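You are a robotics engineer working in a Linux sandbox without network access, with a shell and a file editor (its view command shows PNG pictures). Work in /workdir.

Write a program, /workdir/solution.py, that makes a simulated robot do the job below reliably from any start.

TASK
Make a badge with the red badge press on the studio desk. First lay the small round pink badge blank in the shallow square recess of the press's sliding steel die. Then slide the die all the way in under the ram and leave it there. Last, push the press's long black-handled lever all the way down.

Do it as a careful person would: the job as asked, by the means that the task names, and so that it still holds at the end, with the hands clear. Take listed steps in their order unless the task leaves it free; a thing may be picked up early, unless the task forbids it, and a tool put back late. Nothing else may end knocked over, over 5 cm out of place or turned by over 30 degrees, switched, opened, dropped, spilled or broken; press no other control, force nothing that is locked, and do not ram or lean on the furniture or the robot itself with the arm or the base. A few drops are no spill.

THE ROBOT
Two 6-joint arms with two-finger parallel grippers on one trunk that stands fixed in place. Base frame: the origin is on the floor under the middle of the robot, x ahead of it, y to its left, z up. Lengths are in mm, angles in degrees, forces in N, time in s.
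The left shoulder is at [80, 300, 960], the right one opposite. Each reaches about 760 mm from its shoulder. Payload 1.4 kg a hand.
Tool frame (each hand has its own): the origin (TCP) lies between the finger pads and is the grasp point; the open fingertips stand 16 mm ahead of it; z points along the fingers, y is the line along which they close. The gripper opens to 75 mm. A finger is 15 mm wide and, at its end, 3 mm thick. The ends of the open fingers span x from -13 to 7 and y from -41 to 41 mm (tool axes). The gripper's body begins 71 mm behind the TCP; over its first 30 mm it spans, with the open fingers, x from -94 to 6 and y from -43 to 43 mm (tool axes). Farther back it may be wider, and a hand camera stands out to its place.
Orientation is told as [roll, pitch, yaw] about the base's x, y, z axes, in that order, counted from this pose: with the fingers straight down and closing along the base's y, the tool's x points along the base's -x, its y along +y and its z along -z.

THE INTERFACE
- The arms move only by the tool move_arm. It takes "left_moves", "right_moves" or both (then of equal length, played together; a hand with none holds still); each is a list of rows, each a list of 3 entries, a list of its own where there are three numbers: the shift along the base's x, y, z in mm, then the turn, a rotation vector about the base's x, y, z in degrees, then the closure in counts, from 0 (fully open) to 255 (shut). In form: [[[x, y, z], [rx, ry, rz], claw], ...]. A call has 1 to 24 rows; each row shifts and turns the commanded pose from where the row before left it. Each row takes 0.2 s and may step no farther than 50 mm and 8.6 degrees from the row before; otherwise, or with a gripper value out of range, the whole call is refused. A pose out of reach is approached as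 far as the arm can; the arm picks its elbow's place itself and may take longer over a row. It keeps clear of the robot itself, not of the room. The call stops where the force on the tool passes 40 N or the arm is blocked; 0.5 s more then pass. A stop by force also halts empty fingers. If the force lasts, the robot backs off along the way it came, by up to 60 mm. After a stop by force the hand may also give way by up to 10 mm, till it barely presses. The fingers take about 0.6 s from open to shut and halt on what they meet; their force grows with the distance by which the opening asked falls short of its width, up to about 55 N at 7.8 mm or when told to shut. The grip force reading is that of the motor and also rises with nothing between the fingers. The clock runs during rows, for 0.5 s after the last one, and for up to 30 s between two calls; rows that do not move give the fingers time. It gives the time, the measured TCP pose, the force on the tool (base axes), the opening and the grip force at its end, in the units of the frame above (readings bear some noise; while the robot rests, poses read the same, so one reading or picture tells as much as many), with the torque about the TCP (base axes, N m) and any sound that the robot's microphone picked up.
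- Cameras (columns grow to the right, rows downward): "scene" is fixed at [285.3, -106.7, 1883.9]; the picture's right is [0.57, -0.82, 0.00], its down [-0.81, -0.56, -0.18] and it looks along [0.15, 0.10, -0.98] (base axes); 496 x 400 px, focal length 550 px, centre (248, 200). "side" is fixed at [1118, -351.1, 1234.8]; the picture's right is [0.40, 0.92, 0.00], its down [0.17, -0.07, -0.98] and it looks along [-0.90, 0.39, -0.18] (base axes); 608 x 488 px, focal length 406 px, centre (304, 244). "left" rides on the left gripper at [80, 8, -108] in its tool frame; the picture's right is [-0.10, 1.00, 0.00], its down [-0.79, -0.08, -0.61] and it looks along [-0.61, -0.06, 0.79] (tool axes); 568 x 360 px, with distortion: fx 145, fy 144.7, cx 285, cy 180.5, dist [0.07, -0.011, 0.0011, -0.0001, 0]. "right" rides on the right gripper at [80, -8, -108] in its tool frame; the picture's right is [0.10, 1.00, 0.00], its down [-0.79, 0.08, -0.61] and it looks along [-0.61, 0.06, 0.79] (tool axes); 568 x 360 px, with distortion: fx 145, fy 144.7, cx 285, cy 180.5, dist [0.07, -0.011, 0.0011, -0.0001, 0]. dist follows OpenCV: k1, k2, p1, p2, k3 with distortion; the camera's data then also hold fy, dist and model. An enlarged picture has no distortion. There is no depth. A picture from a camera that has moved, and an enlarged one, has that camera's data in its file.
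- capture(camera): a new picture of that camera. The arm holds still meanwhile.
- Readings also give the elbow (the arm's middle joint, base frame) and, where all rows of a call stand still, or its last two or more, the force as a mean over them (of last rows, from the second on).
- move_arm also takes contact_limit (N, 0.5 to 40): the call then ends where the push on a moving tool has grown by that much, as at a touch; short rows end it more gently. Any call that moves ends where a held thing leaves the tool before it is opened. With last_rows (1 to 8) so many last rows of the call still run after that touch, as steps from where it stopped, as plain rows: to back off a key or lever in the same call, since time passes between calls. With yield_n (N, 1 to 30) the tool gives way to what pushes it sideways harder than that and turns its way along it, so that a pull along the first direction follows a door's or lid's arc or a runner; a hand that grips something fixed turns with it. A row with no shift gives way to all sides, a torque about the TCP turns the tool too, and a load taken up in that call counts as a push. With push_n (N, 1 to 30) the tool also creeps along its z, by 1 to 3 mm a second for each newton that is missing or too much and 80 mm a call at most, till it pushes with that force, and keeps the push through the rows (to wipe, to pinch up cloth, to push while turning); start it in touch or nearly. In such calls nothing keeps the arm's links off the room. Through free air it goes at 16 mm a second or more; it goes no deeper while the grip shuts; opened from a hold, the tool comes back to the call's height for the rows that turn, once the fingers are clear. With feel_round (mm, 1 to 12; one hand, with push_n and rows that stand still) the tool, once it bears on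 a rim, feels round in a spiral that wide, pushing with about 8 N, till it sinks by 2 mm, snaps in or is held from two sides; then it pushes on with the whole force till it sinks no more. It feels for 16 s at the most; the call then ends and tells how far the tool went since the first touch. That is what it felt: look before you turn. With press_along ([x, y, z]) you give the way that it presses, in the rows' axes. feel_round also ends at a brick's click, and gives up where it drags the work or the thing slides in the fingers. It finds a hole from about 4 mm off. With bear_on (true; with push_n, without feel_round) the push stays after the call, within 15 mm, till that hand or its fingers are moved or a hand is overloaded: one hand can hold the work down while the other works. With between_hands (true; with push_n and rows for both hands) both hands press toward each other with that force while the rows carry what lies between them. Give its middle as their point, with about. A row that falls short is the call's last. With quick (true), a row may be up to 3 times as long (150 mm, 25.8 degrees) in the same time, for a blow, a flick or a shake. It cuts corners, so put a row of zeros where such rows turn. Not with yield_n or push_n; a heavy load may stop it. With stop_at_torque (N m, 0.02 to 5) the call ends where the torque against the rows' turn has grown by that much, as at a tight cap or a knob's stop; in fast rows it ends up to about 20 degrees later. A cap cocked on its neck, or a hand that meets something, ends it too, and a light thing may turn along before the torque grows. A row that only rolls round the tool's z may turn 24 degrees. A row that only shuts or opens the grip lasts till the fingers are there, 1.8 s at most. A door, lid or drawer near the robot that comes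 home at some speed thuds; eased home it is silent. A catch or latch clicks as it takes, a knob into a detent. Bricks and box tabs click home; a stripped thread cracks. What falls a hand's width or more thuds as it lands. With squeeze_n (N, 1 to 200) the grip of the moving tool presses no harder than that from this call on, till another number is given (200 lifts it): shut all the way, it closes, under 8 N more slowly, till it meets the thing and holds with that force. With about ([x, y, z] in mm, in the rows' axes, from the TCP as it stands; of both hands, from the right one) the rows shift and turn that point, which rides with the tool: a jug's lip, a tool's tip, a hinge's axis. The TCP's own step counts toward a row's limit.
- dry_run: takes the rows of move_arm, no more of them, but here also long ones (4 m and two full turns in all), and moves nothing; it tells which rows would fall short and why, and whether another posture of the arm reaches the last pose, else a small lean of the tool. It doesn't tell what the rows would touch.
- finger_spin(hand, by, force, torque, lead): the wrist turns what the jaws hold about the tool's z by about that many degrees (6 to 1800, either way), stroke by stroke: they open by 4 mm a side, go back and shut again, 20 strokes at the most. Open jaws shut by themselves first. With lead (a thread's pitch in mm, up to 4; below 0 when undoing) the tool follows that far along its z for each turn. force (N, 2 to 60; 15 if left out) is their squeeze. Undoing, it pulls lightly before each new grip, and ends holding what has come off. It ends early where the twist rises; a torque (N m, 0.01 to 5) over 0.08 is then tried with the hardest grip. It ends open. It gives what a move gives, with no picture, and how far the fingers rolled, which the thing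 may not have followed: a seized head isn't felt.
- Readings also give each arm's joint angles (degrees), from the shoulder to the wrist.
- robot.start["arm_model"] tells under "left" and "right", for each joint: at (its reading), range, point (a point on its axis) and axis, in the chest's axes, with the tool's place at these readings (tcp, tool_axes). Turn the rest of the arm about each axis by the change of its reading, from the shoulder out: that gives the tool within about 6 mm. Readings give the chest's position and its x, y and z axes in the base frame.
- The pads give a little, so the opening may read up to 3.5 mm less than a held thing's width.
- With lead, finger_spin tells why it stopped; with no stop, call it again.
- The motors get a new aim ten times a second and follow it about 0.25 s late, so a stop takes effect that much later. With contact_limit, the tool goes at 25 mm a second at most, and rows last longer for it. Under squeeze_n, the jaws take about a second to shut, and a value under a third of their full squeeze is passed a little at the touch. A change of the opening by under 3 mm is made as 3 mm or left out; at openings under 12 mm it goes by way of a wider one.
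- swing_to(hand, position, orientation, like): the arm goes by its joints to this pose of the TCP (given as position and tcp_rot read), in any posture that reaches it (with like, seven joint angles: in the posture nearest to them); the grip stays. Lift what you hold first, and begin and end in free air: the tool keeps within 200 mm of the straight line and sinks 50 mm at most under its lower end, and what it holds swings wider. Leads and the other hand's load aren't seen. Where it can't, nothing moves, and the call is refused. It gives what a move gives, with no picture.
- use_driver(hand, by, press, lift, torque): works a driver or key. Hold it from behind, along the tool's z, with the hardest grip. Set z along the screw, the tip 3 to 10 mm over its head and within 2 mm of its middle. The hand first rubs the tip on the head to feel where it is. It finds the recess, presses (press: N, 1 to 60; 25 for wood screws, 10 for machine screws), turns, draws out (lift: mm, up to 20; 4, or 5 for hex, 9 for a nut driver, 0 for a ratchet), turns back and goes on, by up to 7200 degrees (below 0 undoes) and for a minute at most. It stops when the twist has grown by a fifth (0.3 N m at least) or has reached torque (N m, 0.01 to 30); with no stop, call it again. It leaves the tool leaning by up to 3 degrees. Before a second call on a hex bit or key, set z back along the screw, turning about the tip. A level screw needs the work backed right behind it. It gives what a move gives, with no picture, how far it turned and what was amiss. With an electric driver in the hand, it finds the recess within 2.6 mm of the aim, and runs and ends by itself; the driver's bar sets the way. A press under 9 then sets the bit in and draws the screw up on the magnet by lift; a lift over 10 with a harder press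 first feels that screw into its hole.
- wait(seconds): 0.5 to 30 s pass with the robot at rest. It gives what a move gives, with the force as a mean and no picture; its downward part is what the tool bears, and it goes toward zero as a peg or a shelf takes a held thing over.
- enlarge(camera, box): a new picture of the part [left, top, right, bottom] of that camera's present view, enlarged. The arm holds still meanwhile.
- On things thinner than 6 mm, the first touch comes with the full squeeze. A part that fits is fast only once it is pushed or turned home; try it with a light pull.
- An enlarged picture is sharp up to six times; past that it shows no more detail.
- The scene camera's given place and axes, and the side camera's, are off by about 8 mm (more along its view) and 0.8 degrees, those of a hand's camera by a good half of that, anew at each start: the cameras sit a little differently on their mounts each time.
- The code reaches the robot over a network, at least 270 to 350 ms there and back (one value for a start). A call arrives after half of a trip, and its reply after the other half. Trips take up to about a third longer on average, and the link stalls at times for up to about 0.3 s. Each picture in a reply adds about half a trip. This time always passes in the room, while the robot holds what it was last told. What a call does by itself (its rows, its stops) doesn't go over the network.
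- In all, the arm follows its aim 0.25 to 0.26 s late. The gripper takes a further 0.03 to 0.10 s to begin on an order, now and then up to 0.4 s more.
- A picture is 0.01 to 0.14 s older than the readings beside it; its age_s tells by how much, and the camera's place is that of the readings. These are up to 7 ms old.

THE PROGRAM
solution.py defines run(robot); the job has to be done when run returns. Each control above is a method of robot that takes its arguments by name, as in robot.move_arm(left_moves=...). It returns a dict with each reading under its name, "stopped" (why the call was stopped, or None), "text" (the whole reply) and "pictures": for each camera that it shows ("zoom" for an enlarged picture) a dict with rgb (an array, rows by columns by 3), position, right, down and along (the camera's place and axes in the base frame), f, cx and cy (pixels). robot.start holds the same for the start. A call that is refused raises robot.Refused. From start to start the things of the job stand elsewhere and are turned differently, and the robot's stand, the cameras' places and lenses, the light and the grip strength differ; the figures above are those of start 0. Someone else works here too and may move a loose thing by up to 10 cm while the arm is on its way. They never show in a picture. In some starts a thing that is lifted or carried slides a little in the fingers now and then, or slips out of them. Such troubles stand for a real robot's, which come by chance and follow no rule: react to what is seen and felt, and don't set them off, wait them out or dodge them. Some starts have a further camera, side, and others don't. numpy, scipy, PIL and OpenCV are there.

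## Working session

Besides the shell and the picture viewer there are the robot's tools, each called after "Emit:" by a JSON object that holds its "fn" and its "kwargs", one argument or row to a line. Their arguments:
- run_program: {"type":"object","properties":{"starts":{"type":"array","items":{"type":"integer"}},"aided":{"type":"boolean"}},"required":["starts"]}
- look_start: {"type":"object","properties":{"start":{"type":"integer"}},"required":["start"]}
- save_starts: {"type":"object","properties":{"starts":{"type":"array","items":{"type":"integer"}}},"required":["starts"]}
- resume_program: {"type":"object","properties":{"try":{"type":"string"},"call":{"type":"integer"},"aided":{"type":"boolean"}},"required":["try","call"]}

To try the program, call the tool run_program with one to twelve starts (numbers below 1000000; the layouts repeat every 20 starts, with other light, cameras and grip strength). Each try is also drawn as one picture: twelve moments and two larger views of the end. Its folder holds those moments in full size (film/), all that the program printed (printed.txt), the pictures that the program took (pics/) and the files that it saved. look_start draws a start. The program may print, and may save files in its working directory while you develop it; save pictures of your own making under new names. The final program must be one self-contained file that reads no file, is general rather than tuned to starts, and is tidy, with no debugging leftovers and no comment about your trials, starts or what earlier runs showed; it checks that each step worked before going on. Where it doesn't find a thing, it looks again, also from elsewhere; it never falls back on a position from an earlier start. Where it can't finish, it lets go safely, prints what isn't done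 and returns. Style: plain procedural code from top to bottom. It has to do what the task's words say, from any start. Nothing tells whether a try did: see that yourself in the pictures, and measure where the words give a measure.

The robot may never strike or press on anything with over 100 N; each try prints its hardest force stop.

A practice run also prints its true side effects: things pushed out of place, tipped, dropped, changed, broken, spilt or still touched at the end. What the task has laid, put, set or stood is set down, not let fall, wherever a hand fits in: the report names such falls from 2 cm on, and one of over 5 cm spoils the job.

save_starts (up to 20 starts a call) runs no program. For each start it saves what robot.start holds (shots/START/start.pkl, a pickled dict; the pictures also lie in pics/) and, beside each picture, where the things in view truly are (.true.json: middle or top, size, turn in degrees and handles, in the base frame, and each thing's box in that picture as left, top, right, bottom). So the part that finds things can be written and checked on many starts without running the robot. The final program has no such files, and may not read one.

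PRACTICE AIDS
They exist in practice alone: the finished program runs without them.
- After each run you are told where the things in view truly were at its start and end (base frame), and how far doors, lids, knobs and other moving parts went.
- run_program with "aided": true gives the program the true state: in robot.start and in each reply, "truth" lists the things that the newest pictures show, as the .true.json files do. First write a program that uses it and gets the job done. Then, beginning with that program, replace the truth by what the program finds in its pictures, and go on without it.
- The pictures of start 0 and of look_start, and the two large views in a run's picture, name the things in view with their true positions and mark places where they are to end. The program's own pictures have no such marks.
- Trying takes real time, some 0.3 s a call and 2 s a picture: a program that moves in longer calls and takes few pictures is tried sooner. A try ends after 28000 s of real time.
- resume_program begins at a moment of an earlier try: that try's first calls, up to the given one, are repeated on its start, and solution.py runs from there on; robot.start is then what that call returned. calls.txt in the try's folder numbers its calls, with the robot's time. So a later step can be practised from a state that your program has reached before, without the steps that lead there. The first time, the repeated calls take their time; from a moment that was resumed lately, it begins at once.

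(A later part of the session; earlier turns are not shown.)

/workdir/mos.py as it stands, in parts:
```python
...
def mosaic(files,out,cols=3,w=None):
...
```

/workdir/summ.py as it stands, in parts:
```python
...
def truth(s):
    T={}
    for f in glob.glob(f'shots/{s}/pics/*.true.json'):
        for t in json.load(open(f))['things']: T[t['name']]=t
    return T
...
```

```bash
cd /workdir && cat solution.py | tail -90 && cat summ.py mos.py show.py dbg.py && ls runs runs/008*
```

```text
LOG=[]; S={}
def rec(kind,r,**k):
    LOG.append(dict(kind=kind,r=r,**k)); return r
def pose(h='left'): return np.array(S['r'][h+'_position']),rotm(S['r'][h+'_tcp_rot'])
def mv(robot,d,w=(0,0,0),step=30,h='left',**k):
    d=np.array(d,float);w=np.array(w,float)
    n=max(1,int(np.ceil(max(np.linalg.norm(d)/step,np.linalg.norm(w)/7))))
    left=n
    while left:
        m=min(left,24);left-=m
        r=robot.move_arm(**{h+'_moves':[[(d/n).tolist(),(w/n).tolist(),S['c'] if h=='left' else 0]]*m},**k)
        S['r']=rec('move',r,d=d,w=w)
        if 'out of reach' in r['text']: print('OOR',h,brief())
        if r['stopped']: break
    return r
def goto(robot,p,R,it=1,h='left',**k):
    for i in range(it):
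        a,b=pose(h)
        r=mv(robot,np.array(p)-a,Rot.from_matrix(R@b.T).as_rotvec(degrees=True),h=h,**k)
    return r
def proj(p, X):
    d=np.array(X,float)-p['position']
    return np.array([p['cx']+p['f']*d@p['right']/(d@p['along']), p['cy']+p['f']*d@p['down']/(d@p['along'])])
def pdist(p,X):
    d=np.array(X,float)-p['position']
    x,y=d@p['right']/(d@p['along']),d@p['down']/(d@p['along'])
    r2=x*x+y*y
    k=1+(0.07*r2-0.011*r2*r2 if 'dist' in p else 0)
    return np.array([p['cx']+p['f']*x*k,p['cy']+p['f']*y*k])
def zoom(robot,cam,p,X,mag,tag=''):
    H,W=p['rgb'].shape[:2]
    c=pdist(p,X);w,h=W/mag/2,H/mag/2
    c=np.clip(c,[w,h],[W-w,H-h])
    return rec('zoom',robot.enlarge(camera=cam,box=[int(c[0]-w),int(c[1]-h),int(c[0]+w),int(c[1]+h)]),tag=tag,state=S['r'],cam=cam)
def cap(robot,cam,tag=''):
    return rec('cap',robot.capture(camera=cam),tag=tag,state=S['r'],cam=cam)['pictures'][cam]
def begin(robot):
    S['r']=robot.start;S['c']=0
    T={t['name']:t for t in robot.start['truth']}
    yaw=T['badge press']['yaw']+90
    Rp=rv([0,0,yaw]);o=np.array(T['badge press']['centre']);o[2]=745
    rec('start',robot.start)
    return T,yaw,Rp,o
def brief(r=None):
    r=r or S['r']
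    return ' '.join(str(r[k]) for k in('clock','left_position','left_tcp_rot','left_contact_force','left_gripper_width','left_grasp_force','stopped'))
def done(): pickle.dump(LOG,open('log.pkl','wb'))

def lean(p,pitch,dy=0,h='left'):
    az=np.degrees(np.arctan2(p[1]-(300 if h=='left' else -300),p[0]-60))
    return rv([0,0,az+dy])@rv([0,-pitch,0])@R0
def run(robot):
    T,yaw,Rp,o=begin(robot)
    W=lambda u,v,z:o+Rp@np.array([u,v,z],float)
    U=lambda p:Rp.T@(np.array(p)-o)
    cup=W(-80,0,40);P=robot.start['pictures'];Z=[0,0,0]
    out=open('out.txt','w')
    def ori(pitch,roll): return rv([0,0,yaw])@rv([0,-pitch,0])@R0@rv([0,0,roll])
    def lever():return {t['name']:t for t in S['r']['truth']}['badge press lever']['now']
    def show(n):
        r=S['r'];a,b=pose()
        print(n,'t',r['clock'],'lev',lever(),U(a).round(0),'pitch',np.degrees(np.arccos(-b[2,2])).round(0),'F',(Rp.T@r['left_contact_force']).round(0),r['left_joint angles'][4],r['left_gripper_width'],[x[:150] for x in r['text'].split('\n') if not x.startswith(('left_','right_','chest','clock','left joints','stops so'))],file=out,flush=True)
    def arc(e): return W(102-231*np.cos(np.radians(e)),-20,190+231*np.sin(np.radians(e)))
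    def rows(ps,Rs,**k):
        m=[[(ps[i+1]-ps[i]).tolist(),Rot.from_matrix(Rs[i+1]@Rs[i].T).as_rotvec(degrees=True).tolist(),255] for i in range(len(ps)-1)]
        try: S['r']=rec('rows',robot.move_arm(left_moves=m,**k))
        except robot.Refused as e: print('refused',e,file=out)
    goto(robot,W(-230,100,200),lean(cup,50))
    for name in ('onecall','push_along','yield','push_z'):
        S['c']=40
        R=ori(66,90);H=arc(55)+R[:,2]*8
        goto(robot,H-R[:,2]*100,R,it=2);goto(robot,H,R,it=2)
        S['c']=255;mv(robot,Z,squeeze_n=20);show(name)
        if name=='onecall':
            es=np.linspace(55,0,13);ps=[arc(e)+np.array([0,0,-1])*(55-e)*1.5+Rp@[-1,0,0]*min(55-e,30,e+5)*1.2 for e in es]
            rows(ps,[ori(66-(55-e)*.8,90) for e in es]);show(name)
        if name=='push_along':
            for e in range(55,-5,-11):
                es=np.linspace(e,e-11,5);t=Rp@[-np.sin(np.radians(e-5)),0,-np.cos(np.radians(e-5))]
                rows([arc(x) for x in es],[ori(66-(55-x)*.7,90) for x in es],push_n=10,press_along=t.tolist());show(name)
                if S['r']['stopped']: break
        if name=='yield':
            es=np.linspace(55,-25,25);rows([arc(x) for x in es],[ori(66-(55-x)*.6,90) for x in es],yield_n=15);show(name)
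        if name=='push_z':
            es=np.linspace(55,-5,25);rows([arc(x) for x in es],[ori(66-(55-x)*.8,90) for x in es],push_n=12);show(name)
        zoom(robot,'side',P['side'],pose()[0],3,name)
        x=U(pose()[0])-[102,0,190];e=np.degrees(np.arctan2(x[2],-x[0]))
        for x in np.linspace(e,55,5)[1:]: goto(robot,arc(x),ori(66-(55-x)*.5,90))
        S['c']=40;mv(robot,Z);mv(robot,-R[:,2]*90)
    done()
import pickle,json,sys,glob,os
import numpy as np
def truth(s):
    T={}
    for f in glob.glob(f'shots/{s}/pics/*.true.json'):
        for t in json.load(open(f))['things']: T[t['name']]=t
    return T
if __name__=='__main__':
  for s in sorted(int(x) for x in os.listdir('shots')):
    d=pickle.load(open(f'shots/{s}/start.pkl','rb'))
    T=truth(s)
    p=T['badge press'];b=T['badge blank'];c=T['badge press die cup'];die=T['badge press die'];l=T['badge press lever']
    print(s,list(d['pictures']),'chest',d['chest position'],'L',d['left_position'],'R',d['right_position'])
    print('   press',p['centre'],p['size'],p['yaw'],'blank',b['centre'],b['size'],'cup',c['top'],c['size'])
    print('   die',die['centre'],die['handles'],die['now'],die['shut_open'],'lever',l['handles'],l['pivot'],l['shut_open'])
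    print('   scene',d['pictures']['scene']['position'],d['pictures']['scene']['f'],d['pictures']['scene']['rgb'].shape,d['pictures']['left']['f'],d['pictures']['left']['rgb'].shape, [k for k in T if not k.startswith('badge')])
import cv2,numpy as np,sys
def mosaic(files,out,cols=3,w=None):
    ims=[cv2.imread(f) if isinstance(f,str) else f for f in files]
    if w: ims=[cv2.resize(i,(w,int(i.shape[0]*w/i.shape[1])),interpolation=cv2.INTER_AREA if w<i.shape[1] else cv2.INTER_CUBIC) for i in ims]
    H=max(i.shape[0] for i in ims);W=max(i.shape[1] for i in ims)
    rows=(len(ims)+cols-1)//cols
    M=np.zeros((rows*H,cols*W,3),np.uint8)
    for k,i in enumerate(ims):
        M[k//cols*H:k//cols*H+i.shape[0],k%cols*W:k%cols*W+i.shape[1]]=i
        if isinstance(files[k],str): cv2.putText(M,'/'.join(files[k].split('/')[-3::2])[-28:-4],(k%cols*W+3,k//cols*H+12),0,.4,(0,255,0),1)
    cv2.imwrite(out,M)
if __name__=='__main__':
    mosaic(sys.argv[3:],'pics/m.png',int(sys.argv[1]),int(sys.argv[2]) or None)
import pickle,cv2,sys
from mos import mosaic
L=pickle.load(open(sys.argv[1]+'/log.pkl','rb'))
Z=[(i,l) for i,l in enumerate(L) if l['kind']=='zoom']
if len(sys.argv)==2: print([(i,l['cam'],l['tag']) for i,l in Z]);sys.exit()
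ims=[]
for i in map(int,sys.argv[3:]):
    im=list(L[i]['r']['pictures'].values())[0]['rgb'][...,::-1].copy()
    if im.shape[0]>360: im=cv2.resize(im,(int(im.shape[1]*360/im.shape[0]),360),interpolation=cv2.INTER_AREA)
    cv2.putText(im,str(i),(3,14),0,.5,(0,255,0),1);ims.append(im)
mosaic(ims,'pics/m.png',int(sys.argv[2]))
from vis import *
def draw(p,view,parts,info=None,k=1.5):
    im=cv2.resize(p['rgb'][...,::-1].copy(),None,fx=k,fy=k,interpolation=cv2.INTER_CUBIC)
    X,N,part,kind,ok=outline(parts,view[1])
    far,_=first_hit(parts,view[1],unit(X-view[1]),part);ok&=far>np.linalg.norm(X-view[1],axis=1)-2
    for q in pixels(p,view,X[ok]):
        if abs(q).max()<5000: cv2.circle(im,tuple(((q+.5)*k).astype(int)),1,(255,255,0),-1)
    if info:
        idx,found,n,good,res,part=info
        for q,r in zip(found[good],res[good]): cv2.circle(im,tuple(((q+.5)*k).astype(int)),1,(0,255,0) if abs(r)<1 else (255,0,255),-1)
    return im
def in_press(p,o,yaw):
    R,C=view_of(p);Rp=turn([0,0,yaw])
    return R@Rp,Rp.T@(C-o)
runs:
002_start0
003_start0
004_start0
005_start0
006_start0
007_start0
008_start0

runs/008_start0:
calls.txt
film
film.png
log.pkl
out.txt
pics
printed.txt
solution.py
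```

```bash
cd /workdir && python3 summ.py | head -24; cat runs/008_start0/out.txt; cat shots/0/pics/000_scene.true.json | head -c 3500; ls shots/0/pics
```

```text
0 ['scene', 'right', 'left', 'side'] chest [-0.0, -0.1, 960.0] L [396.7, 299.4, 885.3] R [397.6, -297.9, 884.1]
   press [559.0, -134.0, 840.0] [150.0, 280.0, 190.0] -135.0 blank [556.0, 42.0, 747.0] [39.0, 39.0, 4.0] cup [502.0, -78.0, 782.0] [41.0, 41.0]
   die [499.0, -75.0, 774.0] [[463.0, -39.0, 797.0]] 0.0 [0.0, 115.0] lever [[537.0, -113.0, 1125.0]] [631.0, -206.0, 935.0] [0.0, 55.0]
   scene [ 285.3 -106.7 1883.9] 549.5 (400, 496, 3) 145.0 (360, 568, 3) ['plectrum', 'near monitor speaker', 'speaker wedge', 'space bar', 'keyboard pitch wheel', 'keyboard modulation wheel', 'c two key', 'd two key']
1 ['scene', 'right', 'left', 'side'] chest [0.0, 0.1, 959.7] L [393.2, 300.3, 888.7] R [397.3, -298.1, 884.3]
   press [523.0, -99.0, 840.0] [150.0, 280.0, 190.0] -135.0 blank [431.0, 168.0, 747.0] [39.0, 39.0, 4.0] cup [467.0, -42.0, 782.0] [41.0, 41.0]
   die [463.0, -39.0, 774.0] [[428.0, -4.0, 797.0]] 0.0 [0.0, 115.0] lever [[502.0, -78.0, 1125.0]] [595.0, -171.0, 935.0] [0.0, 55.0]
   scene [ 333.7 -164.7 1883.6] 549.5 (400, 496, 3) 145.0 (360, 568, 3) ['plectrum', 'near monitor speaker', 'speaker wedge', 'keyboard pitch wheel', 'd two key', 'keyboard modulation wheel', 'c two key', 'e two key']
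2 ['scene', 'right', 'left', 'side'] chest [-0.0, -0.1, 960.0] L [300.4, 243.3, 884.7] R [397.9, -299.2, 884.2]
   press [440.0, 300.0, 840.0] [150.0, 280.0, 190.0] -90.0 blank [405.0, 434.0, 747.0] [39.0, 39.0, 4.0] cup [360.0, 300.0, 782.0] [41.0, 41.0]
   die [355.0, 300.0, 774.0] [[305.0, 300.0, 797.0]] 0.0 [0.0, 115.0] lever [[410.0, 300.0, 1125.0]] [542.0, 300.0, 935.0] [0.0, 55.0]
   scene [ 179.6  506.9 2310.8] 549.5 (400, 496, 3) 145.0 (360, 568, 3) ['plectrum', 'keyboard pitch wheel', 'keyboard modulation wheel', 'c two key', 'd two key', 'c sharp two key', 'e two key', 'd sharp two key', 'f two key', 'g two key']
3 ['scene', 'right', 'left', 'side'] chest [0.1, 0.1, 959.9] L [397.6, 303.1, 884.6] R [397.7, -301.9, 884.3]
   press [559.0, -134.0, 840.0] [150.0, 280.0, 190.0] -135.0 blank [530.0, 60.0, 747.0] [39.0, 39.0, 4.0] cup [502.0, -78.0, 782.0] [41.0, 41.0]
   die [499.0, -75.0, 774.0] [[463.0, -39.0, 797.0]] 0.0 [0.0, 115.0] lever [[537.0, -113.0, 1125.0]] [631.0, -206.0, 935.0] [0.0, 55.0]
   scene [ 376.2 -189.2 1869.9] 549.5 (400, 496, 3) 145.0 (360, 568, 3) ['plectrum', 'near monitor speaker', 'speaker wedge', 'keyboard pitch wheel', 'keyboard modulation wheel', 'c two key', 'd two key']
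4 ['scene', 'right', 'left', 'side'] chest [-0.1, -0.2, 960.0] L [398.3, 303.0, 885.1] R [395.3, -300.8, 884.4]
   press [594.0, -170.0, 840.0] [150.0, 280.0, 190.0] -135.0 blank [513.0, 114.0, 747.0] [39.0, 39.0, 4.0] cup [537.0, -113.0, 782.0] [41.0, 41.0]
   die [534.0, -110.0, 774.0] [[499.0, -74.0, 797.0]] 0.0 [0.0, 115.0] lever [[573.0, -148.0, 1125.0]] [666.0, -242.0, 935.0] [0.0, 55.0]
   scene [ 528.2 -204.6 1876.5] 549.5 (400, 496, 3) 145.0 (360, 568, 3) ['plectrum', 'near monitor speaker']
5 ['scene', 'right', 'left', 'side'] chest [-0.1, 0.3, 960.0] L [397.7, 300.4, 884.7] R [399.1, -303.5, 884.8]
   press [559.0, -134.0, 840.0] [150.0, 280.0, 190.0] -135.0 blank [549.0, 150.0, 747.0] [39.0, 39.0, 4.0] cup [502.0, -78.0, 782.0] [41.0, 41.0]
   die [499.0, -75.0, 774.0] [[463.0, -39.0, 797.0]] 0.0 [0.0, 115.0] lever [[537.0, -113.0, 1125.0]] [631.0, -206.0, 935.0] [0.0, 55.0]
   scene [ 734.8  100.8 1851.3] 467.8 (400, 496, 3) 145.0 (360, 568, 3) ['plectrum', 'near monitor speaker', 'speaker wedge', 'space bar', 'keyboard pitch wheel', 'keyboard modulation wheel', 'c two key', 'd two key']
onecall t 13.9 lev -0.0 [-21. -19. 377.] pitch 66.0 F [ 5. -1.  4.] 20.5 23.4 []
onecall t 17.2 lev 34.0 [-73. -19. 236.] pitch 46.0 F [-0. -0.  7.] 21.9 17.6 ['stopped in row 12 (left hand): the held thing left the tool; the commanded pose is now the measured one']
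push_along t 36.8 lev -0.0 [-25. -21. 364.] pitch 63.0 F [-8. -1.  0.] 21.6 19.9 []
push_along t 38.4 lev 7.4 [-52. -20. 345.] pitch 62.0 F [12. -0.  3.] 17.2 19.9 []
push_along t 40.0 lev 15.8 [-78. -20. 319.] pitch 58.0 F [12.  0.  3.] 16.4 19.9 []
push_along t 41.6 lev 21.8 [-94. -20. 297.] pitch 54.0 F [ 7. -0.  5.] 16.3 20.3 []
push_along t 43.2 lev 28.5 [-107.  -20.  270.] pitch 49.0 F [-2.  1. 10.] 19.0 19.9 []
push_along t 45.2 lev 41.9 [-120.  -19.  200.] pitch 37.0 F [-4. -1.  9.] 27.2 17.6 []
push_along t 46.8 lev 54.1 [-136.  -18.  145.] pitch 23.0 F [-15.  -1.  10.] 39.6 17.6 ['heard: thud']
yield t 65.1 lev -0.0 [-26. -21. 358.] pitch 62.0 F [-7. -0. -0.] 22.5 18.7 []
yield t 70.4 lev 16.6 [-82. -17. 296.] pitch 45.0 F [ 4. -0.  5.] 36.9 17.6 ['stopped in row 23 (left hand): the arm was blocked; the commanded pose is now the measured one']
push_z t 89.0 lev -0.0 [-26. -20. 357.] pitch 62.0 F [-10.   0.  -1.] 22.6 17.9 []
push_z t 95.1 lev -0.0 [-32. -18. 338.] pitch 48.0 F [-5.  1.  2.] 58.8 17.6 ['stopped in row 24 (left hand): the arm was blocked; the commanded pose is now the measured one']
{"time_s": 0.0, "things": [{"name": "badge blank", "centre": [556.0, 42.0, 747.0], "size": [39.0, 39.0, 4.0], "yaw": 167.0, "tilt": 0, "foot_top_z": [745.0, 749.0], "box": [246, 139, 264, 157]}, {"name": "badge press die cup", "top": [502.0, -78.0, 782.0], "size": [41.0, 41.0], "yaw": -135.0}, {"name": "badge press die", "centre": [499.0, -75.0, 774.0], "handles": [[463.0, -39.0, 797.0]], "moves": "slides", "axis": [0.71, -0.71, 0.0], "now": 0.0, "shut_open": [0.0, 115.0], "box": [258, 178, 308, 217]}, {"name": "badge press lever", "centre": [558.0, -133.0, 1084.0], "handles": [[537.0, -113.0, 1125.0]], "moves": "turns", "axis": [-0.71, -0.71, 0.0], "pivot": [631.0, -206.0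, 935.0], "now": -0.0, "shut_open": [0.0, 55.0], "box": [327, 117, 399, 181]}, {"name": "plectrum", "centre": [354.0, -126.0, 746.0], "size": [23.0, 27.0, 1.0], "yaw": -135.0, "tilt": 0, "foot_top_z": [745.0, 746.0], "box": [262, 265, 275, 276]}, {"name": "badge press ram", "centre": [583.0, -159.0, 845.0], "moves": "slides", "axis": [0.0, 0.0, -1.0], "now": 0.0, "shut_open": [0.0, 29.0], "box": [335, 167, 362, 195]}, {"name": "badge press", "centre": [559.0, -134.0, 840.0], "size": [150.0, 280.0, 190.0], "yaw": -135.0, "tilt": 0, "foot_top_z": [745.0, 935.0], "box": [254, 146, 409, 239]}, {"name": "near monitor speaker", "centre": [799.0, 279.0, 960.0], "size": [200.0, 250.0, 335.0], "yaw": -14.0, "tilt": 9, "foot_top_z": [775.0, 1145.0], "box": [171, 0, 307, 63]}, {"name": "speaker wedge", "centre": [793.0, 254.0, 781.0], "size": [210.0, 300.0, 72.0], "yaw": -14.0, "tilt": 0, "foot_top_z": [745.0, 817.0], "box": [161, 0, 319, 89]}, {"name": "space bar", "centre": [768.0, -474.0, 764.0], "handles": [[768.0, -474.0, 767.0]], "moves": "slides", "axis": [0.0, 0.0, -1.0], "now": -0.0, "shut_open": [0.0, 2.0], "box": [490, 199, 496, 207]}, {"name": "keyboard pitch wheel", "centre": [752.0, -56.0, 804.0], "handles": [[752.0, -56.0, 819.0]], "moves": "turns", "axis": [-0.71, 0.71, 0.0], "pivot": [752.0, -56.0, 803.0], "now": -0.0, "shut_open": [-40.0, 40.0], "box": [342, 81, 352, 101]}, {"name": "keyboard modulation wheel", "centre": [767.0, -71.0, 804.0], "handles": [[767.0, -71.0, 819.0]], "moves": "turns", "axis": [-0.71, 0.71, 0.0], "pivot": [767.0, -71.0, 803.0], "now": -0.0, "shut_open": [-40.0, 40.0], "box": [352, 80, 362, 99]}, {"name": "c two key", "centre": [784.0, -93.0, 798.0], "handles": [[756.0, -124.0, 804.0]], "moves": "slides", "axis": [0.0, 0.0, -1.0], "now":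 -0.0, "shut_open": [0.0, 9.0], "box": [358, 56, 383, 120]}, {"name": "d two key", "centre": [796.0, -116.0, 798.0], "handles": [[773.0, -140.0, 804.0]], "moves": "slides", "axis": [0.0, 0.0, -1.0], "now": -0.0, "shut_open": [0.0, 9.0], "box": [372, 54, 394, 118]}]}000_left.json
000_left.png
000_left.true.json
000_right.json
000_right.png
000_right.true.json
000_scene.json
000_scene.png
000_scene.true.json
000_side.json
000_side.png
000_side.true.jsonException ignored on flushing sys.stdout:
BrokenPipeError: [Errno 32] Broken pipe
```

View /workdir/runs/008_start0/film.png

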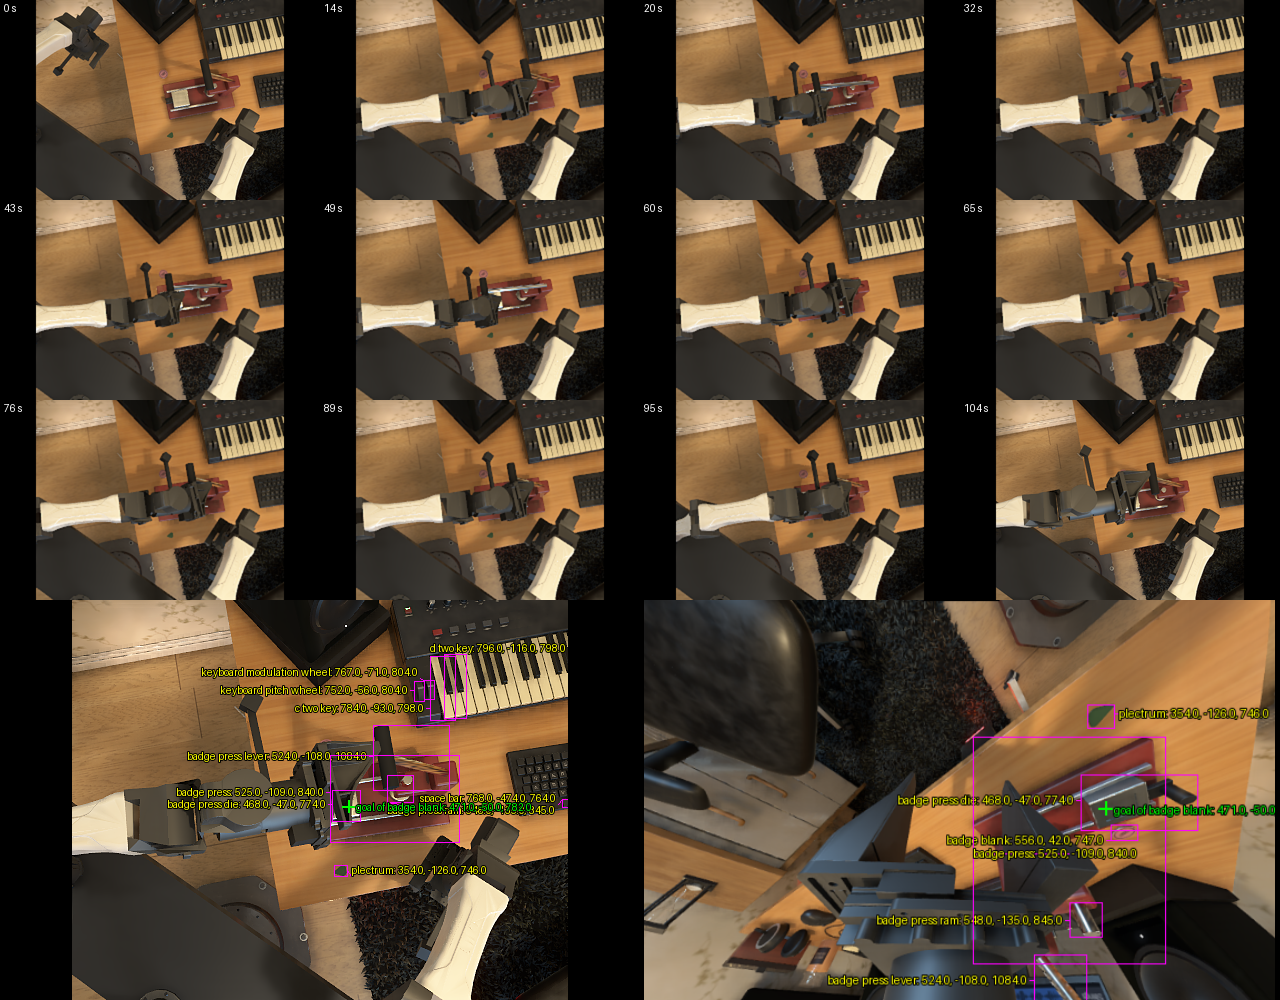

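```bash
cd /workdir && python3 - <<'E'
import pickle,numpy as np
from summ import truth
d=pickle.load(open('shots/0/start.pkl','rb'))
m=d['arm_model']['left']
for k in m: print(k,m[k])
for s in range(20):
    T=truth(s);p=T['badge press'];b=T['badge blank']
    print(s,p['centre'][:2],b['centre'][:2],'side' in pickle.load(open(f'shots/{s}/start.pkl','rb'))['pictures'],end=' | ')
E
```

```text
at [0.31, 26.73, 0.0, 93.23, 60.1, 90.3, -0.36]
range [[-148.0, 173.0], [-88.0, 118.0], [0.0, 0.0], [2.0, 175.0], [-88.0, 88.0], [2.0, 178.0], [-118.0, 118.0]]
point [[60.0, 300.0, -40.9], [80.0, 299.9, 0.0], [80.0, 299.9, 0.0], [198.7, 299.2, 235.8], [441.0, 297.9, 165.4], [480.4, 297.7, 91.4], [440.9, 298.1, 56.1]]
axis [[0.0, 0.0, -1.0], [0.0054, 1.0, 0.0], [0.0, 0.0, 0.0], [0.0054, 1.0, 0.0], [0.0054, 1.0, 0.0], [1.0, -0.0054, -0.001], [0.0009, -0.0052, 1.0]]
slides [False, False, False, False, False, False, False]
tcp [396.7, 299.3, -74.8]
tool_axes [[-0.9999, 0.0118, 0.001], [0.0118, 0.9999, 0.0052], [-0.0009, 0.0052, -1.0]]
0 [559.0, -134.0] [556.0, 42.0] True | 1 [523.0, -99.0] [431.0, 168.0] True | 2 [440.0, 300.0] [405.0, 434.0] True | 3 [559.0, -134.0] [530.0, 60.0] True | 4 [594.0, -170.0] [513.0, 114.0] True | 5 [559.0, -134.0] [549.0, 150.0] True | 6 [594.0, -170.0] [583.0, 89.0] True | 7 [523.0, -170.0] [556.0, 105.0] True | 8 [559.0, -205.0] [468.0, -18.0] True | 9 [559.0, -205.0] [508.0, 69.0] True | 10 [559.0, -134.0] [441.0, 123.0] True | 11 [629.0, -134.0] [628.0, 181.0] True | 12 [523.0, -170.0] [562.0, 6.0] True | 13 [559.0, -134.0] [573.0, 112.0] True | 14 [523.0, -99.0] [438.0, 146.0] True | 15 [629.0, -134.0] [623.0, 152.0] True | 16 [559.0, -134.0] [545.0, 176.0] True | 17 [629.0, -134.0] [605.0, 119.0] True | 18 [629.0, -134.0] [591.0, 123.0] True | 19 [523.0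, -99.0] [491.0, 123.0] True | 
```

```bash
cd /workdir && python3 - <<'E'
import pickle,cv2
from mos import mosaic
L=pickle.load(open('runs/008_start0/log.pkl','rb'))
ims=[list(l['r']['pictures'].values())[0]['rgb'][...,::-1].copy() for l in L if l['kind']=='zoom']
mosaic(ims,'pics/m.png',2)
E
```

```text
(no output)
```

View /workdir/pics/m.png

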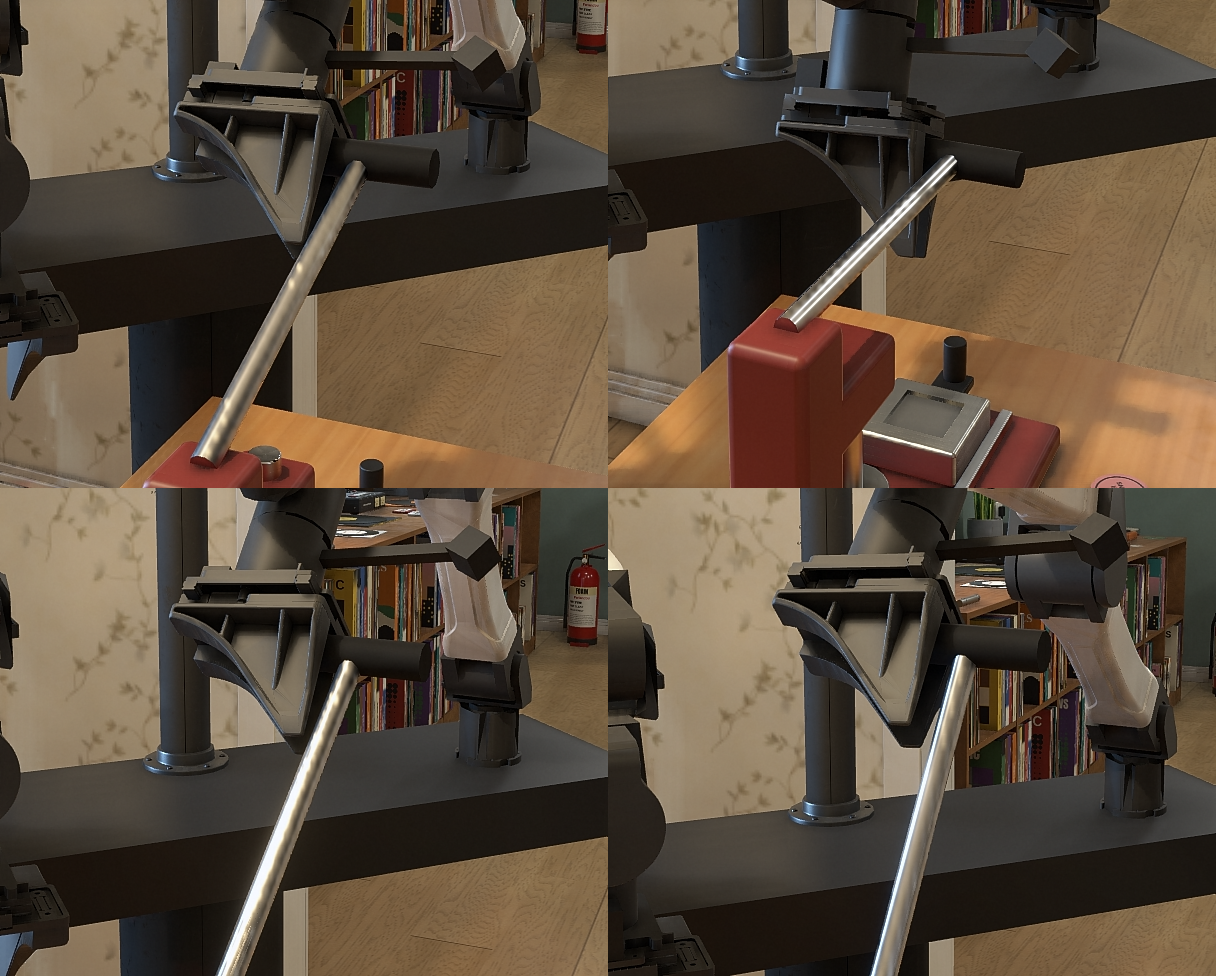

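```bash
cd /workdir && cat > lev_test.py <<'E'
import numpy as np, pickle
from scipy.spatial.transform import Rotation
UP=np.array([0.,0,1]);DOWNWARD=np.diag([-1.,1,-1])
STIFF=np.array([80,80,80,10,10,10.])*1000
def turn(v): return Rotation.from_rotvec(np.asarray(v,float),degrees=True).as_matrix()
def twist(R): return Rotation.from_matrix(R).as_rotvec(degrees=True)
def unit(v): return v/np.maximum(np.linalg.norm(v,axis=-1,keepdims=True),1e-9)
def make_arm(robot,hand):
    m=robot.start['arm_model'][hand];k=[i for i,a in enumerate(m['axis']) if any(a)]
    ax=np.array(robot.start['chest axes']);ch=np.array(robot.start['chest position'])
    u,_,vt=np.linalg.svd(np.array(m['tool_axes']).T)
    A=dict(hand=hand,k=k,at=np.array(m['at'])[k],lim=np.array(m['range'])[k],pt=np.array(m['point'])[k]+ch,ax=unit(np.array(m['axis'])[k]),tcp=np.array(m['tcp'])+ch,R=u@vt,claw=0)
    read(A,robot.start);A['aim']=A['now'];return A
def read(A,r):
    h=A['hand'];A['r']=r
    A['now']=np.array(r[h+'_position']),Rotation.from_euler('xyz',r[h+'_tcp_rot'],degrees=True).as_matrix()@DOWNWARD
    A['q']=np.array(r[h+'_joint angles'])[A['k']]
def chain(A,q):
    R,t,pts,axs=np.eye(3),np.zeros(3),[],[]
    Rs=Rotation.from_rotvec(A['ax']*(q-A['at'])[:,None],degrees=True).as_matrix()
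    for p,a,Ri in zip(A['pt'],A['ax'],Rs):
        pts.append(R@p+t);axs.append(R@a);t=t+R@(p-Ri@p);R=R@Ri
    return R@A['tcp']+t,R@A['R'],np.array(pts),np.array(axs)
def solve(A,p,R,margin=3):
    q=A['at'].copy();q[0]=A['at'][0]-np.degrees(np.arctan2(*(p-A['pt'][0])[1::-1])-np.arctan2(*(A['tcp']-A['pt'][0])[1::-1]))
    lo,hi=A['lim'][:,0]+margin,A['lim'][:,1]-margin
    for _ in range(40):
        a,b,pts,axs=chain(A,q)
        e=np.r_[p-a,np.radians(twist(R@b.T))*200]
        if np.linalg.norm(e)<.05: break
        J=np.c_[np.cross(axs,a-pts),axs*200].T
        d=np.degrees(np.linalg.solve(J.T@J+25*np.eye(6),J.T@e))
        q=np.clip(q+d*min(1,25/np.abs(d).max()),lo,hi)
    return q if np.linalg.norm(e)<1 else None
def go(robot,A,poses,claw=None,step=40,**k):
    if claw is not None: A['claw']=claw
    rows=[];p,R=A['aim']
    for p1,R1 in poses:
        d,w=p1-p,twist(R1@R.T);n=int(max(np.linalg.norm(d)/step,np.linalg.norm(w)/7))+1
        rows+=[[(d/n).tolist(),(w/n).tolist(),A['claw']]]*n;p,R=p1,R1
    A['aim']=p,R
    for i in range(0,len(rows),24):
        r=robot.move_arm(**{A['hand']+'_moves':rows[i:i+24]},**k);read(A,r)
        if r['stopped']: A['aim']=A['now'];break
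    return r
def settle(robot,A,p,R,claw=None,n=2):
    for i in range(n):
        go(robot,A,[(A['aim'][0]+p-A['now'][0],R@A['now'][1].T@A['aim'][1])],claw)
def run(robot):
    T={t['name']:t for t in robot.start['truth']}
    yaw=T['badge press']['yaw']+90;Rp=turn([0,0,yaw]);o=np.array(T['badge press']['centre']);o[2]=745
    W=lambda *x:o+Rp@np.array(x,float);U=lambda p:Rp.T@(p-o)
    A=make_arm(robot,'left');out=open('out.txt','w');log=[]
    ori=lambda pitch:Rp@turn([0,-pitch,0])@DOWNWARD@turn([0,0,90])
    arc=lambda e:W(102-231*np.cos(np.radians(e)),-19,190+231*np.sin(np.radians(e)))
    def pose(e,depth):
        for pitch in range(15,110):
            R=ori(pitch);p=arc(e)+R[:,2]*depth;q=solve(A,p,R,8)
            if q is not None and q[2]>15: return p,R,q,pitch
    def lead(q,e,f):
        a,b,pts,axs=chain(A,q);t=Rp@[-np.sin(np.radians(e)),0,-np.cos(np.radians(e))]
        J=np.cross(axs,arc(e)-pts);dq=J@t/STIFF
        return chain(A,q+np.degrees(dq)*f)[:2],t,(J@t)@dq
    def show(n):
        r=A['r'];t={t['name']:t for t in r['truth']};a,b=A['now'];log.append((n,r,A['aim']))
        print(n,'lev',t['badge press lever']['now'],'tcp',U(a).round(0),'pitch',np.degrees(np.arccos(-b[2,2])).round(0),'lag',np.linalg.norm(A['aim'][0]-a).round(0),'F',(Rp.T@r['left_contact_force']).round(0),'press',U(np.array(t['badge press']['centre']))[:2].round(0),[x[:110] for x in r['text'].split('\n') if not x.startswith(('left_','right_','chest','clock','left joints','stops so'))],file=out,flush=True)
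    for depth in (55,40,25,10):
        x=pose(55,depth)
        if x and x[3]<88: break
    p,R,q,pitch=x;print('depth',depth,'pitch',pitch,file=out)
    settle(robot,A,A['now'][0]+[-40,0,150],A['now'][1],n=1)
    settle(robot,A,p-R[:,2]*(depth+70),R,60);settle(robot,A,p-R[:,2]*(depth+40),R,n=1);settle(robot,A,p,R,n=1)
    go(robot,A,[A['aim']],150);show('in')
    f=2.
    for e in (50,44,38,32,26,20,14,8,3,0,-1,-1,-1,-1,-1,-1,-1,-1,-1,-1,-1):
        if e<45: depth=min(57,depth+16)
        p,R,q,pitch=pose(e,depth);f+=.6 if e>=0 else 1.5
        aim,t,c=lead(q,e,f);r=go(robot,A,[aim]);show(f'e{e} f{f:.1f} c{c:.1f} want{pitch}')
        if r['stopped']: break
        if e>=0: f+=np.clip(.7*((p-A['now'][0])@t)/c,-2,3)
    pickle.dump(log,open('log.pkl','wb'))
E
cp lev_test.py solution.py
```

```text
(no output)
```

Emit:
{"fn": "run_program", "kwargs": {
  "starts": [0,11],
  "aided": true
}}

```text
start 0: the program ran to its end; ended at 35 s after 27 calls; force stops 0; side effects: badger lever is still touched; badger die was not taken as far as it goes; picture: runs/009_start0/film.png
truly, at the start (base frame, mm): badge blank middle [556.0, 42.0, 747.0], turned 167.0 degrees; badge press die cup top [502.0, -78.0, 782.0], turned -135.0 degrees; badge press die middle [499.0, -75.0, 774.0], slid to 0.0 (shut 0.0, open 115.0); badge press lever middle [558.0, -133.0, 1084.0], turned to -0.0 degrees (shut 0.0, open 55.0); plectrum middle [354.0, -126.0, 746.0], turned -135.0 degrees; badge press ram middle [583.0, -159.0, 845.0], slid to 0.0 (shut 0.0, open 29.0); badge press middle [559.0, -134.0, 840.0], turned -135.0 degrees; near monitor speaker middle [799.0, 279.0, 960.0], turned -14.0 degrees; speaker wedge middle [793.0, 254.0, 781.0], turned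 -14.0 degrees; space bar middle [768.0, -474.0, 764.0], slid to -0.0 (shut 0.0, open 2.0); keyboard pitch wheel middle [752.0, -56.0, 804.0], turned to -0.0 degrees (shut -40.0, open 40.0); keyboard modulation wheel middle [767.0, -71.0, 804.0], turned to -0.0 degrees (shut -40.0, open 40.0); c two key middle [784.0, -93.0, 798.0], slid to -0.0 (shut 0.0, open 9.0); d two key middle [796.0, -116.0, 798.0], slid to -0.0 (shut 0.0, open 9.0)
truly, at the end (base frame, mm): badge blank middle [556.0, 42.0, 747.0], turned 167.0 degrees; badge press die cup top [502.0, -78.0, 782.0], turned -135.0 degrees; badge press die middle [499.0, -75.0, 774.0], slid to 0.0 (shut 0.0, open 115.0); badge press lever middle [503.0, -79.0, 936.0], turned to 55.0 degrees (shut 0.0, open 55.0); badge press ram middle [583.0, -159.0, 816.0], slid to 29.0 (shut 0.0, open 29.0); plectrum middle [354.0, -126.0, 746.0], turned -135.0 degrees; badge press middle [559.0, -134.0, 840.0], turned -135.0 degrees; keyboard pitch wheel middle [752.0, -56.0, 804.0], turned to -0.0 degrees (shut -40.0, open 40.0); keyboard modulation wheel middle [767.0, -71.0, 804.0], turned to -0.0 degrees (shut -40.0, open 40.0); c two key middle [784.0, -93.0, 798.0], slid to -0.0 (shut 0.0, open 9.0); d two key middle [796.0, -116.0, 798.0], slid to -0.0 (shut 0.0, open 9.0); c sharp two key middle [815.0, -81.0, 804.0], slid to -0.0 (shut 0.0, open 9.0); e two key middle [819.0, -129.0, 798.0], slid to -0.0 (shut 0.0, open 9.0); d sharp two key middle [832.0, -98.0, 804.0], slid to -0.0 (shut 0.0, open 9.0); f two key middle [834.0, -143.0, 798.0], slid to -0.0 (shut 0.0, open 9.0); g two key middle [846.0, -166.0, 798.0], slid to -0.0 (shut 0.0, open 9.0)
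truly, parts that move: badge press die slides from 0 (shut) to 115 (open) mm: 0 at the start, 0 to 0 on the way, 0 at the end; badge press lever turns from 0 (shut) to 55 (open) degrees: -0 at the start, -0 to 55 on the way, 55 at the end; badge press ram slides from 0 (shut) to 29 (open) mm: 0 at the start, 0 to 29 on the way, 29 at the end; space bar slides from 0 (shut) to 2 (open) mm: -0 at the start, -0 to -0 on the way, -0 at the end; keyboard pitch wheel turns from -40 (shut) to 40 (open) degrees: -0 at the start, -0 to -0 on the way, -0 at the end; keyboard modulation wheel turns from -40 (shut) to 40 (open) degrees: -0 at the start, -0 to -0 on the way, -0 at the end; c two key slides from 0 (shut) to 9 (open) mm: -0 at the start, -0 to -0 on the way, -0 at the end; d two key slides from 0 (shut) to 9 (open) mm: -0 at the start, -0 to -0 on the way, -0 at the end

start 11: the program ran to its end; ended at 37 s after 27 calls; force stops 0; side effects: badger lever is still touched; badger die was not taken as far as it goes; picture: runs/009_start11/film.png
truly, at the start (base frame, mm): badge blank middle [628.0, 181.0, 747.0], turned 128.0 degrees; badge press die cup top [573.0, -78.0, 782.0], turned -135.0 degrees; badge press die middle [570.0, -75.0, 774.0], slid to 0.0 (shut 0.0, open 115.0); badge press lever middle [628.0, -133.0, 1084.0], turned to -0.0 degrees (shut 0.0, open 55.0); plectrum middle [425.0, -126.0, 746.0], turned -135.0 degrees; badge press ram middle [654.0, -159.0, 845.0], slid to 0.0 (shut 0.0, open 29.0); badge press middle [629.0, -134.0, 840.0], turned -135.0 degrees
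truly, at the end (base frame, mm): badge blank middle [628.0, 181.0, 747.0], turned 128.0 degrees; badge press die cup top [573.0, -78.0, 782.0], turned -135.0 degrees; badge press die middle [570.0, -75.0, 774.0], slid to 0.0 (shut 0.0, open 115.0); badge press lever middle [574.0, -79.0, 957.0], turned to 48.3 degrees (shut 0.0, open 55.0); badge press ram middle [654.0, -159.0, 819.0], slid to 25.5 (shut 0.0, open 29.0); badge press middle [629.0, -134.0, 840.0], turned -135.0 degrees; plectrum middle [425.0, -126.0, 746.0], turned -135.0 degrees; keyboard pitch wheel middle [822.0, -56.0, 804.0], turned to -0.0 degrees (shut -40.0, open 40.0); keyboard modulation wheel middle [837.0, -71.0, 804.0], turned to -0.0 degrees (shut -40.0, open 40.0); c two key middle [855.0, -93.0, 798.0], slid to -0.0 (shut 0.0, open 9.0); d two key middle [867.0, -116.0, 798.0], slid to -0.0 (shut 0.0, open 9.0); c sharp two key middle [886.0, -81.0, 804.0], slid to -0.0 (shut 0.0, open 9.0); e two key middle [890.0, -129.0, 798.0], slid to -0.0 (shut 0.0, open 9.0); d sharp two key middle [902.0, -98.0, 804.0], slid to -0.0 (shut 0.0, open 9.0); f two key middle [904.0, -143.0, 798.0], slid to -0.0 (shut 0.0, open 9.0); g two key middle [917.0, -166.0, 798.0], slid to -0.0 (shut 0.0, open 9.0)
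truly, parts that move: badge press die slides from 0 (shut) to 115 (open) mm: 0 at the start, 0 to 0 on the way, 0 at the end; badge press lever turns from 0 (shut) to 55 (open) degrees: -0 at the start, -0 to 55 on the way, 48.3 at the end; badge press ram slides from 0 (shut) to 29 (open) mm: 0 at the start, 0 to 29 on the way, 25.5 at the end; keyboard pitch wheel turns from -40 (shut) to 40 (open) degrees: -0 at the start, -0 to -0 on the way, -0 at the end; keyboard modulation wheel turns from -40 (shut) to 40 (open) degrees: -0 at the start, -0 to -0 on the way, -0 at the end; c two key slides from 0 (shut) to 9 (open) mm: -0 at the start, -0 to -0 on the way, -0 at the end; d two key slides from 0 (shut) to 9 (open) mm: -0 at the start, -0 to -0 on the way, -0 at the end; c sharp two key slides from 0 (shut) to 9 (open) mm: -0 at the start, -0 to -0 on the way, -0 at the end
```

```bash
cd /workdir && cat runs/009_start0/out.txt runs/009_start11/out.txt
```

```text
depth 55 pitch 61
in lev -0.0 tcp [ 18. -21. 359.] pitch 62.0 lag 7.0 F [-3. -1.  0.] press [0. 0.] []
e50 f2.6 c5.0 want54 lev 2.8 tcp [  3. -20. 339.] pitch 57.0 lag 25.0 F [10. -1.  6.] press [0. 0.] []
e44 f4.2 c5.6 want46 lev 8.4 tcp [-18. -19. 318.] pitch 49.0 lag 39.0 F [ 9. -1.  7.] press [0. 0.] []
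e38 f5.8 c6.1 want39 lev 15.6 tcp [-45. -19. 291.] pitch 40.0 lag 46.0 F [ 3. -1.  6.] press [0. 0.] []
e32 f6.7 c6.1 want32 lev 22.2 tcp [-67. -19. 266.] pitch 32.0 lag 48.0 F [-8. -0.  4.] press [0. 0.] []
e26 f7.3 c5.9 want26 lev 29.4 tcp [-88. -19. 238.] pitch 25.0 lag 44.0 F [-9. -1.  6.] press [0. 0.] []
e20 f7.3 c5.5 want20 lev 34.7 tcp [-101.  -19.  218.] pitch 20.0 lag 45.0 F [-2.  0. 10.] press [0. 0.] []
e14 f7.9 c5.1 want15 lev 41.2 tcp [-114.  -20.  192.] pitch 14.0 lag 43.0 F [-4. -1. 10.] press [0. 0.] []
e8 f8.4 c5.1 want15 lev 51.2 tcp [-122.  -20.  152.] pitch 12.0 lag 31.0 F [ 6. -2. 10.] press [0. 0.] []
e3 f7.0 c4.9 want15 lev 53.2 tcp [-121.  -20.  144.] pitch 13.0 lag 34.0 F [ 3. -1. 11.] press [0. 0.] ['heard: thud']
e0 f7.2 c4.8 want15 lev 55.0 tcp [-121.  -20.  137.] pitch 14.0 lag 39.0 F [ 4. -1. 13.] press [0. 0.] []
e-1 f8.9 c4.7 want15 lev 55.0 tcp [-120.  -20.  136.] pitch 14.0 lag 51.0 F [ 2. -1. 15.] press [0. 0.] []
e-1 f10.4 c4.7 want15 lev 55.0 tcp [-120.  -21.  136.] pitch 14.0 lag 58.0 F [-11.  -1.  14.] press [0. 0.] []
e-1 f11.9 c4.7 want15 lev 55.0 tcp [-120.  -21.  135.] pitch 14.0 lag 66.0 F [-3. -1. 18.] press [0. 0.] []
e-1 f13.4 c4.7 want15 lev 55.0 tcp [-121.  -21.  135.] pitch 14.0 lag 73.0 F [-10.  -1.  18.] press [0. 0.] []
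e-1 f14.9 c4.7 want15 lev 55.0 tcp [-121.  -21.  135.] pitch 14.0 lag 81.0 F [-9. -0. 18.] press [0. 0.] []
e-1 f16.4 c4.7 want15 lev 55.0 tcp [-121.  -21.  134.] pitch 14.0 lag 88.0 F [-4. -1. 22.] press [0. 0.] []
e-1 f17.9 c4.7 want15 lev 55.0 tcp [-122.  -22.  134.] pitch 14.0 lag 95.0 F [-10.   0.  22.] press [0. 0.] []
e-1 f19.4 c4.7 want15 lev 55.0 tcp [-122.  -22.  133.] pitch 13.0 lag 102.0 F [-7. -1. 25.] press [0. 0.] []
e-1 f20.9 c4.7 want15 lev 55.0 tcp [-124.  -21.  132.] pitch 13.0 lag 108.0 F [-4. -2. 26.] press [0. 0.] []
e-1 f22.4 c4.7 want15 lev 55.0 tcp [-125.  -22.  128.] pitch 12.0 lag 112.0 F [-3. -1. 26.] press [0. 0.] []
e-1 f23.9 c4.7 want15 lev 55.0 tcp [-125.  -22.  126.] pitch 12.0 lag 118.0 F [-4. -1. 27.] press [0. 0.] []
depth 55 pitch 80
in lev -0.0 tcp [ 24. -16. 373.] pitch 81.0 lag 8.0 F [3. 1. 2.] press [0. 0.] []
e50 f2.6 c4.7 want71 lev 3.5 tcp [  9. -14. 357.] pitch 75.0 lag 29.0 F [-7. -1. -0.] press [0. 0.] []
e44 f4.3 c6.0 want62 lev 8.2 tcp [-11. -14. 332.] pitch 65.0 lag 47.0 F [ 7. -0.  6.] press [0. 0.] []
e38 f5.9 c7.0 want54 lev 13.8 tcp [-29. -15. 309.] pitch 57.0 lag 65.0 F [7. 0. 8.] press [0. 0.] []
e32 f7.6 c7.4 want46 lev 21.7 tcp [-56. -16. 275.] pitch 46.0 lag 69.0 F [-8.  0.  6.] press [0. 0.] []
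e26 f8.3 c7.6 want40 lev 28.3 tcp [-74. -16. 249.] pitch 40.0 lag 72.0 F [ 0. -0. 12.] press [0. 0.] []
e20 f8.8 c7.4 want34 lev 37.2 tcp [-94. -17. 213.] pitch 31.0 lag 60.0 F [-3.  0. 10.] press [0. 0.] []
e14 f8.3 c6.9 want29 lev 42.2 tcp [-103.  -17.  192.] pitch 27.0 lag 57.0 F [-0.  0. 10.] press [0. 0.] []
e8 f8.2 c6.5 want25 lev 48.6 tcp [-111.  -17.  165.] pitch 23.0 lag 52.0 F [-6. -1. 11.] press [0. 0.] []
e3 f8.1 c6.2 want23 lev 53.5 tcp [-113.  -18.  146.] pitch 21.0 lag 51.0 F [-4. -1. 12.] press [0. 0.] ['heard: thud']
e0 f8.2 c5.9 want22 lev 55.0 tcp [-114.  -18.  140.] pitch 21.0 lag 56.0 F [ 1. -1. 14.] press [0. 0.] []
e-1 f10.0 c5.8 want21 lev 55.0 tcp [-116.  -18.  138.] pitch 20.0 lag 69.0 F [-3. -2. 16.] press [0. 0.] []
e-1 f11.5 c5.8 want21 lev 55.0 tcp [-115.  -19.  138.] pitch 20.0 lag 78.0 F [-4. -0. 17.] press [0. 0.] []
e-1 f13.0 c5.8 want21 lev 55.0 tcp [-115.  -18.  138.] pitch 20.0 lag 88.0 F [-6. -1. 17.] press [0. 0.] []
e-1 f14.5 c5.8 want21 lev 55.0 tcp [-116.  -19.  137.] pitch 20.0 lag 96.0 F [-5. -0. 20.] press [0. 0.] []
e-1 f16.0 c5.8 want21 lev 55.0 tcp [-115.  -19.  137.] pitch 20.0 lag 105.0 F [-10.  -1.  21.] press [0. 0.] []
e-1 f17.5 c5.8 want21 lev 55.0 tcp [-116.  -19.  136.] pitch 20.0 lag 114.0 F [-7. -1. 22.] press [0. 0.] []
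e-1 f19.0 c5.8 want21 lev 55.0 tcp [-117.  -19.  134.] pitch 19.0 lag 120.0 F [-8. -1. 23.] press [0. 0.] []
e-1 f20.5 c5.8 want21 lev 55.0 tcp [-118.  -19.  134.] pitch 19.0 lag 129.0 F [-7. -0. 26.] press [0. 0.] []
e-1 f22.0 c5.8 want21 lev 46.0 tcp [-105.  -16.  179.] pitch 26.0 lag 185.0 F [-3. -0.  8.] press [0. 0.] []
e-1 f23.5 c5.8 want21 lev 47.9 tcp [-107.  -17.  171.] pitch 25.0 lag 185.0 F [1. 0. 9.] press [0. 0.] []
e-1 f25.0 c5.8 want21 lev 48.3 tcp [-107.  -17.  169.] pitch 25.0 lag 192.0 F [ 2. -0.  9.] press [0. 0.] []
```

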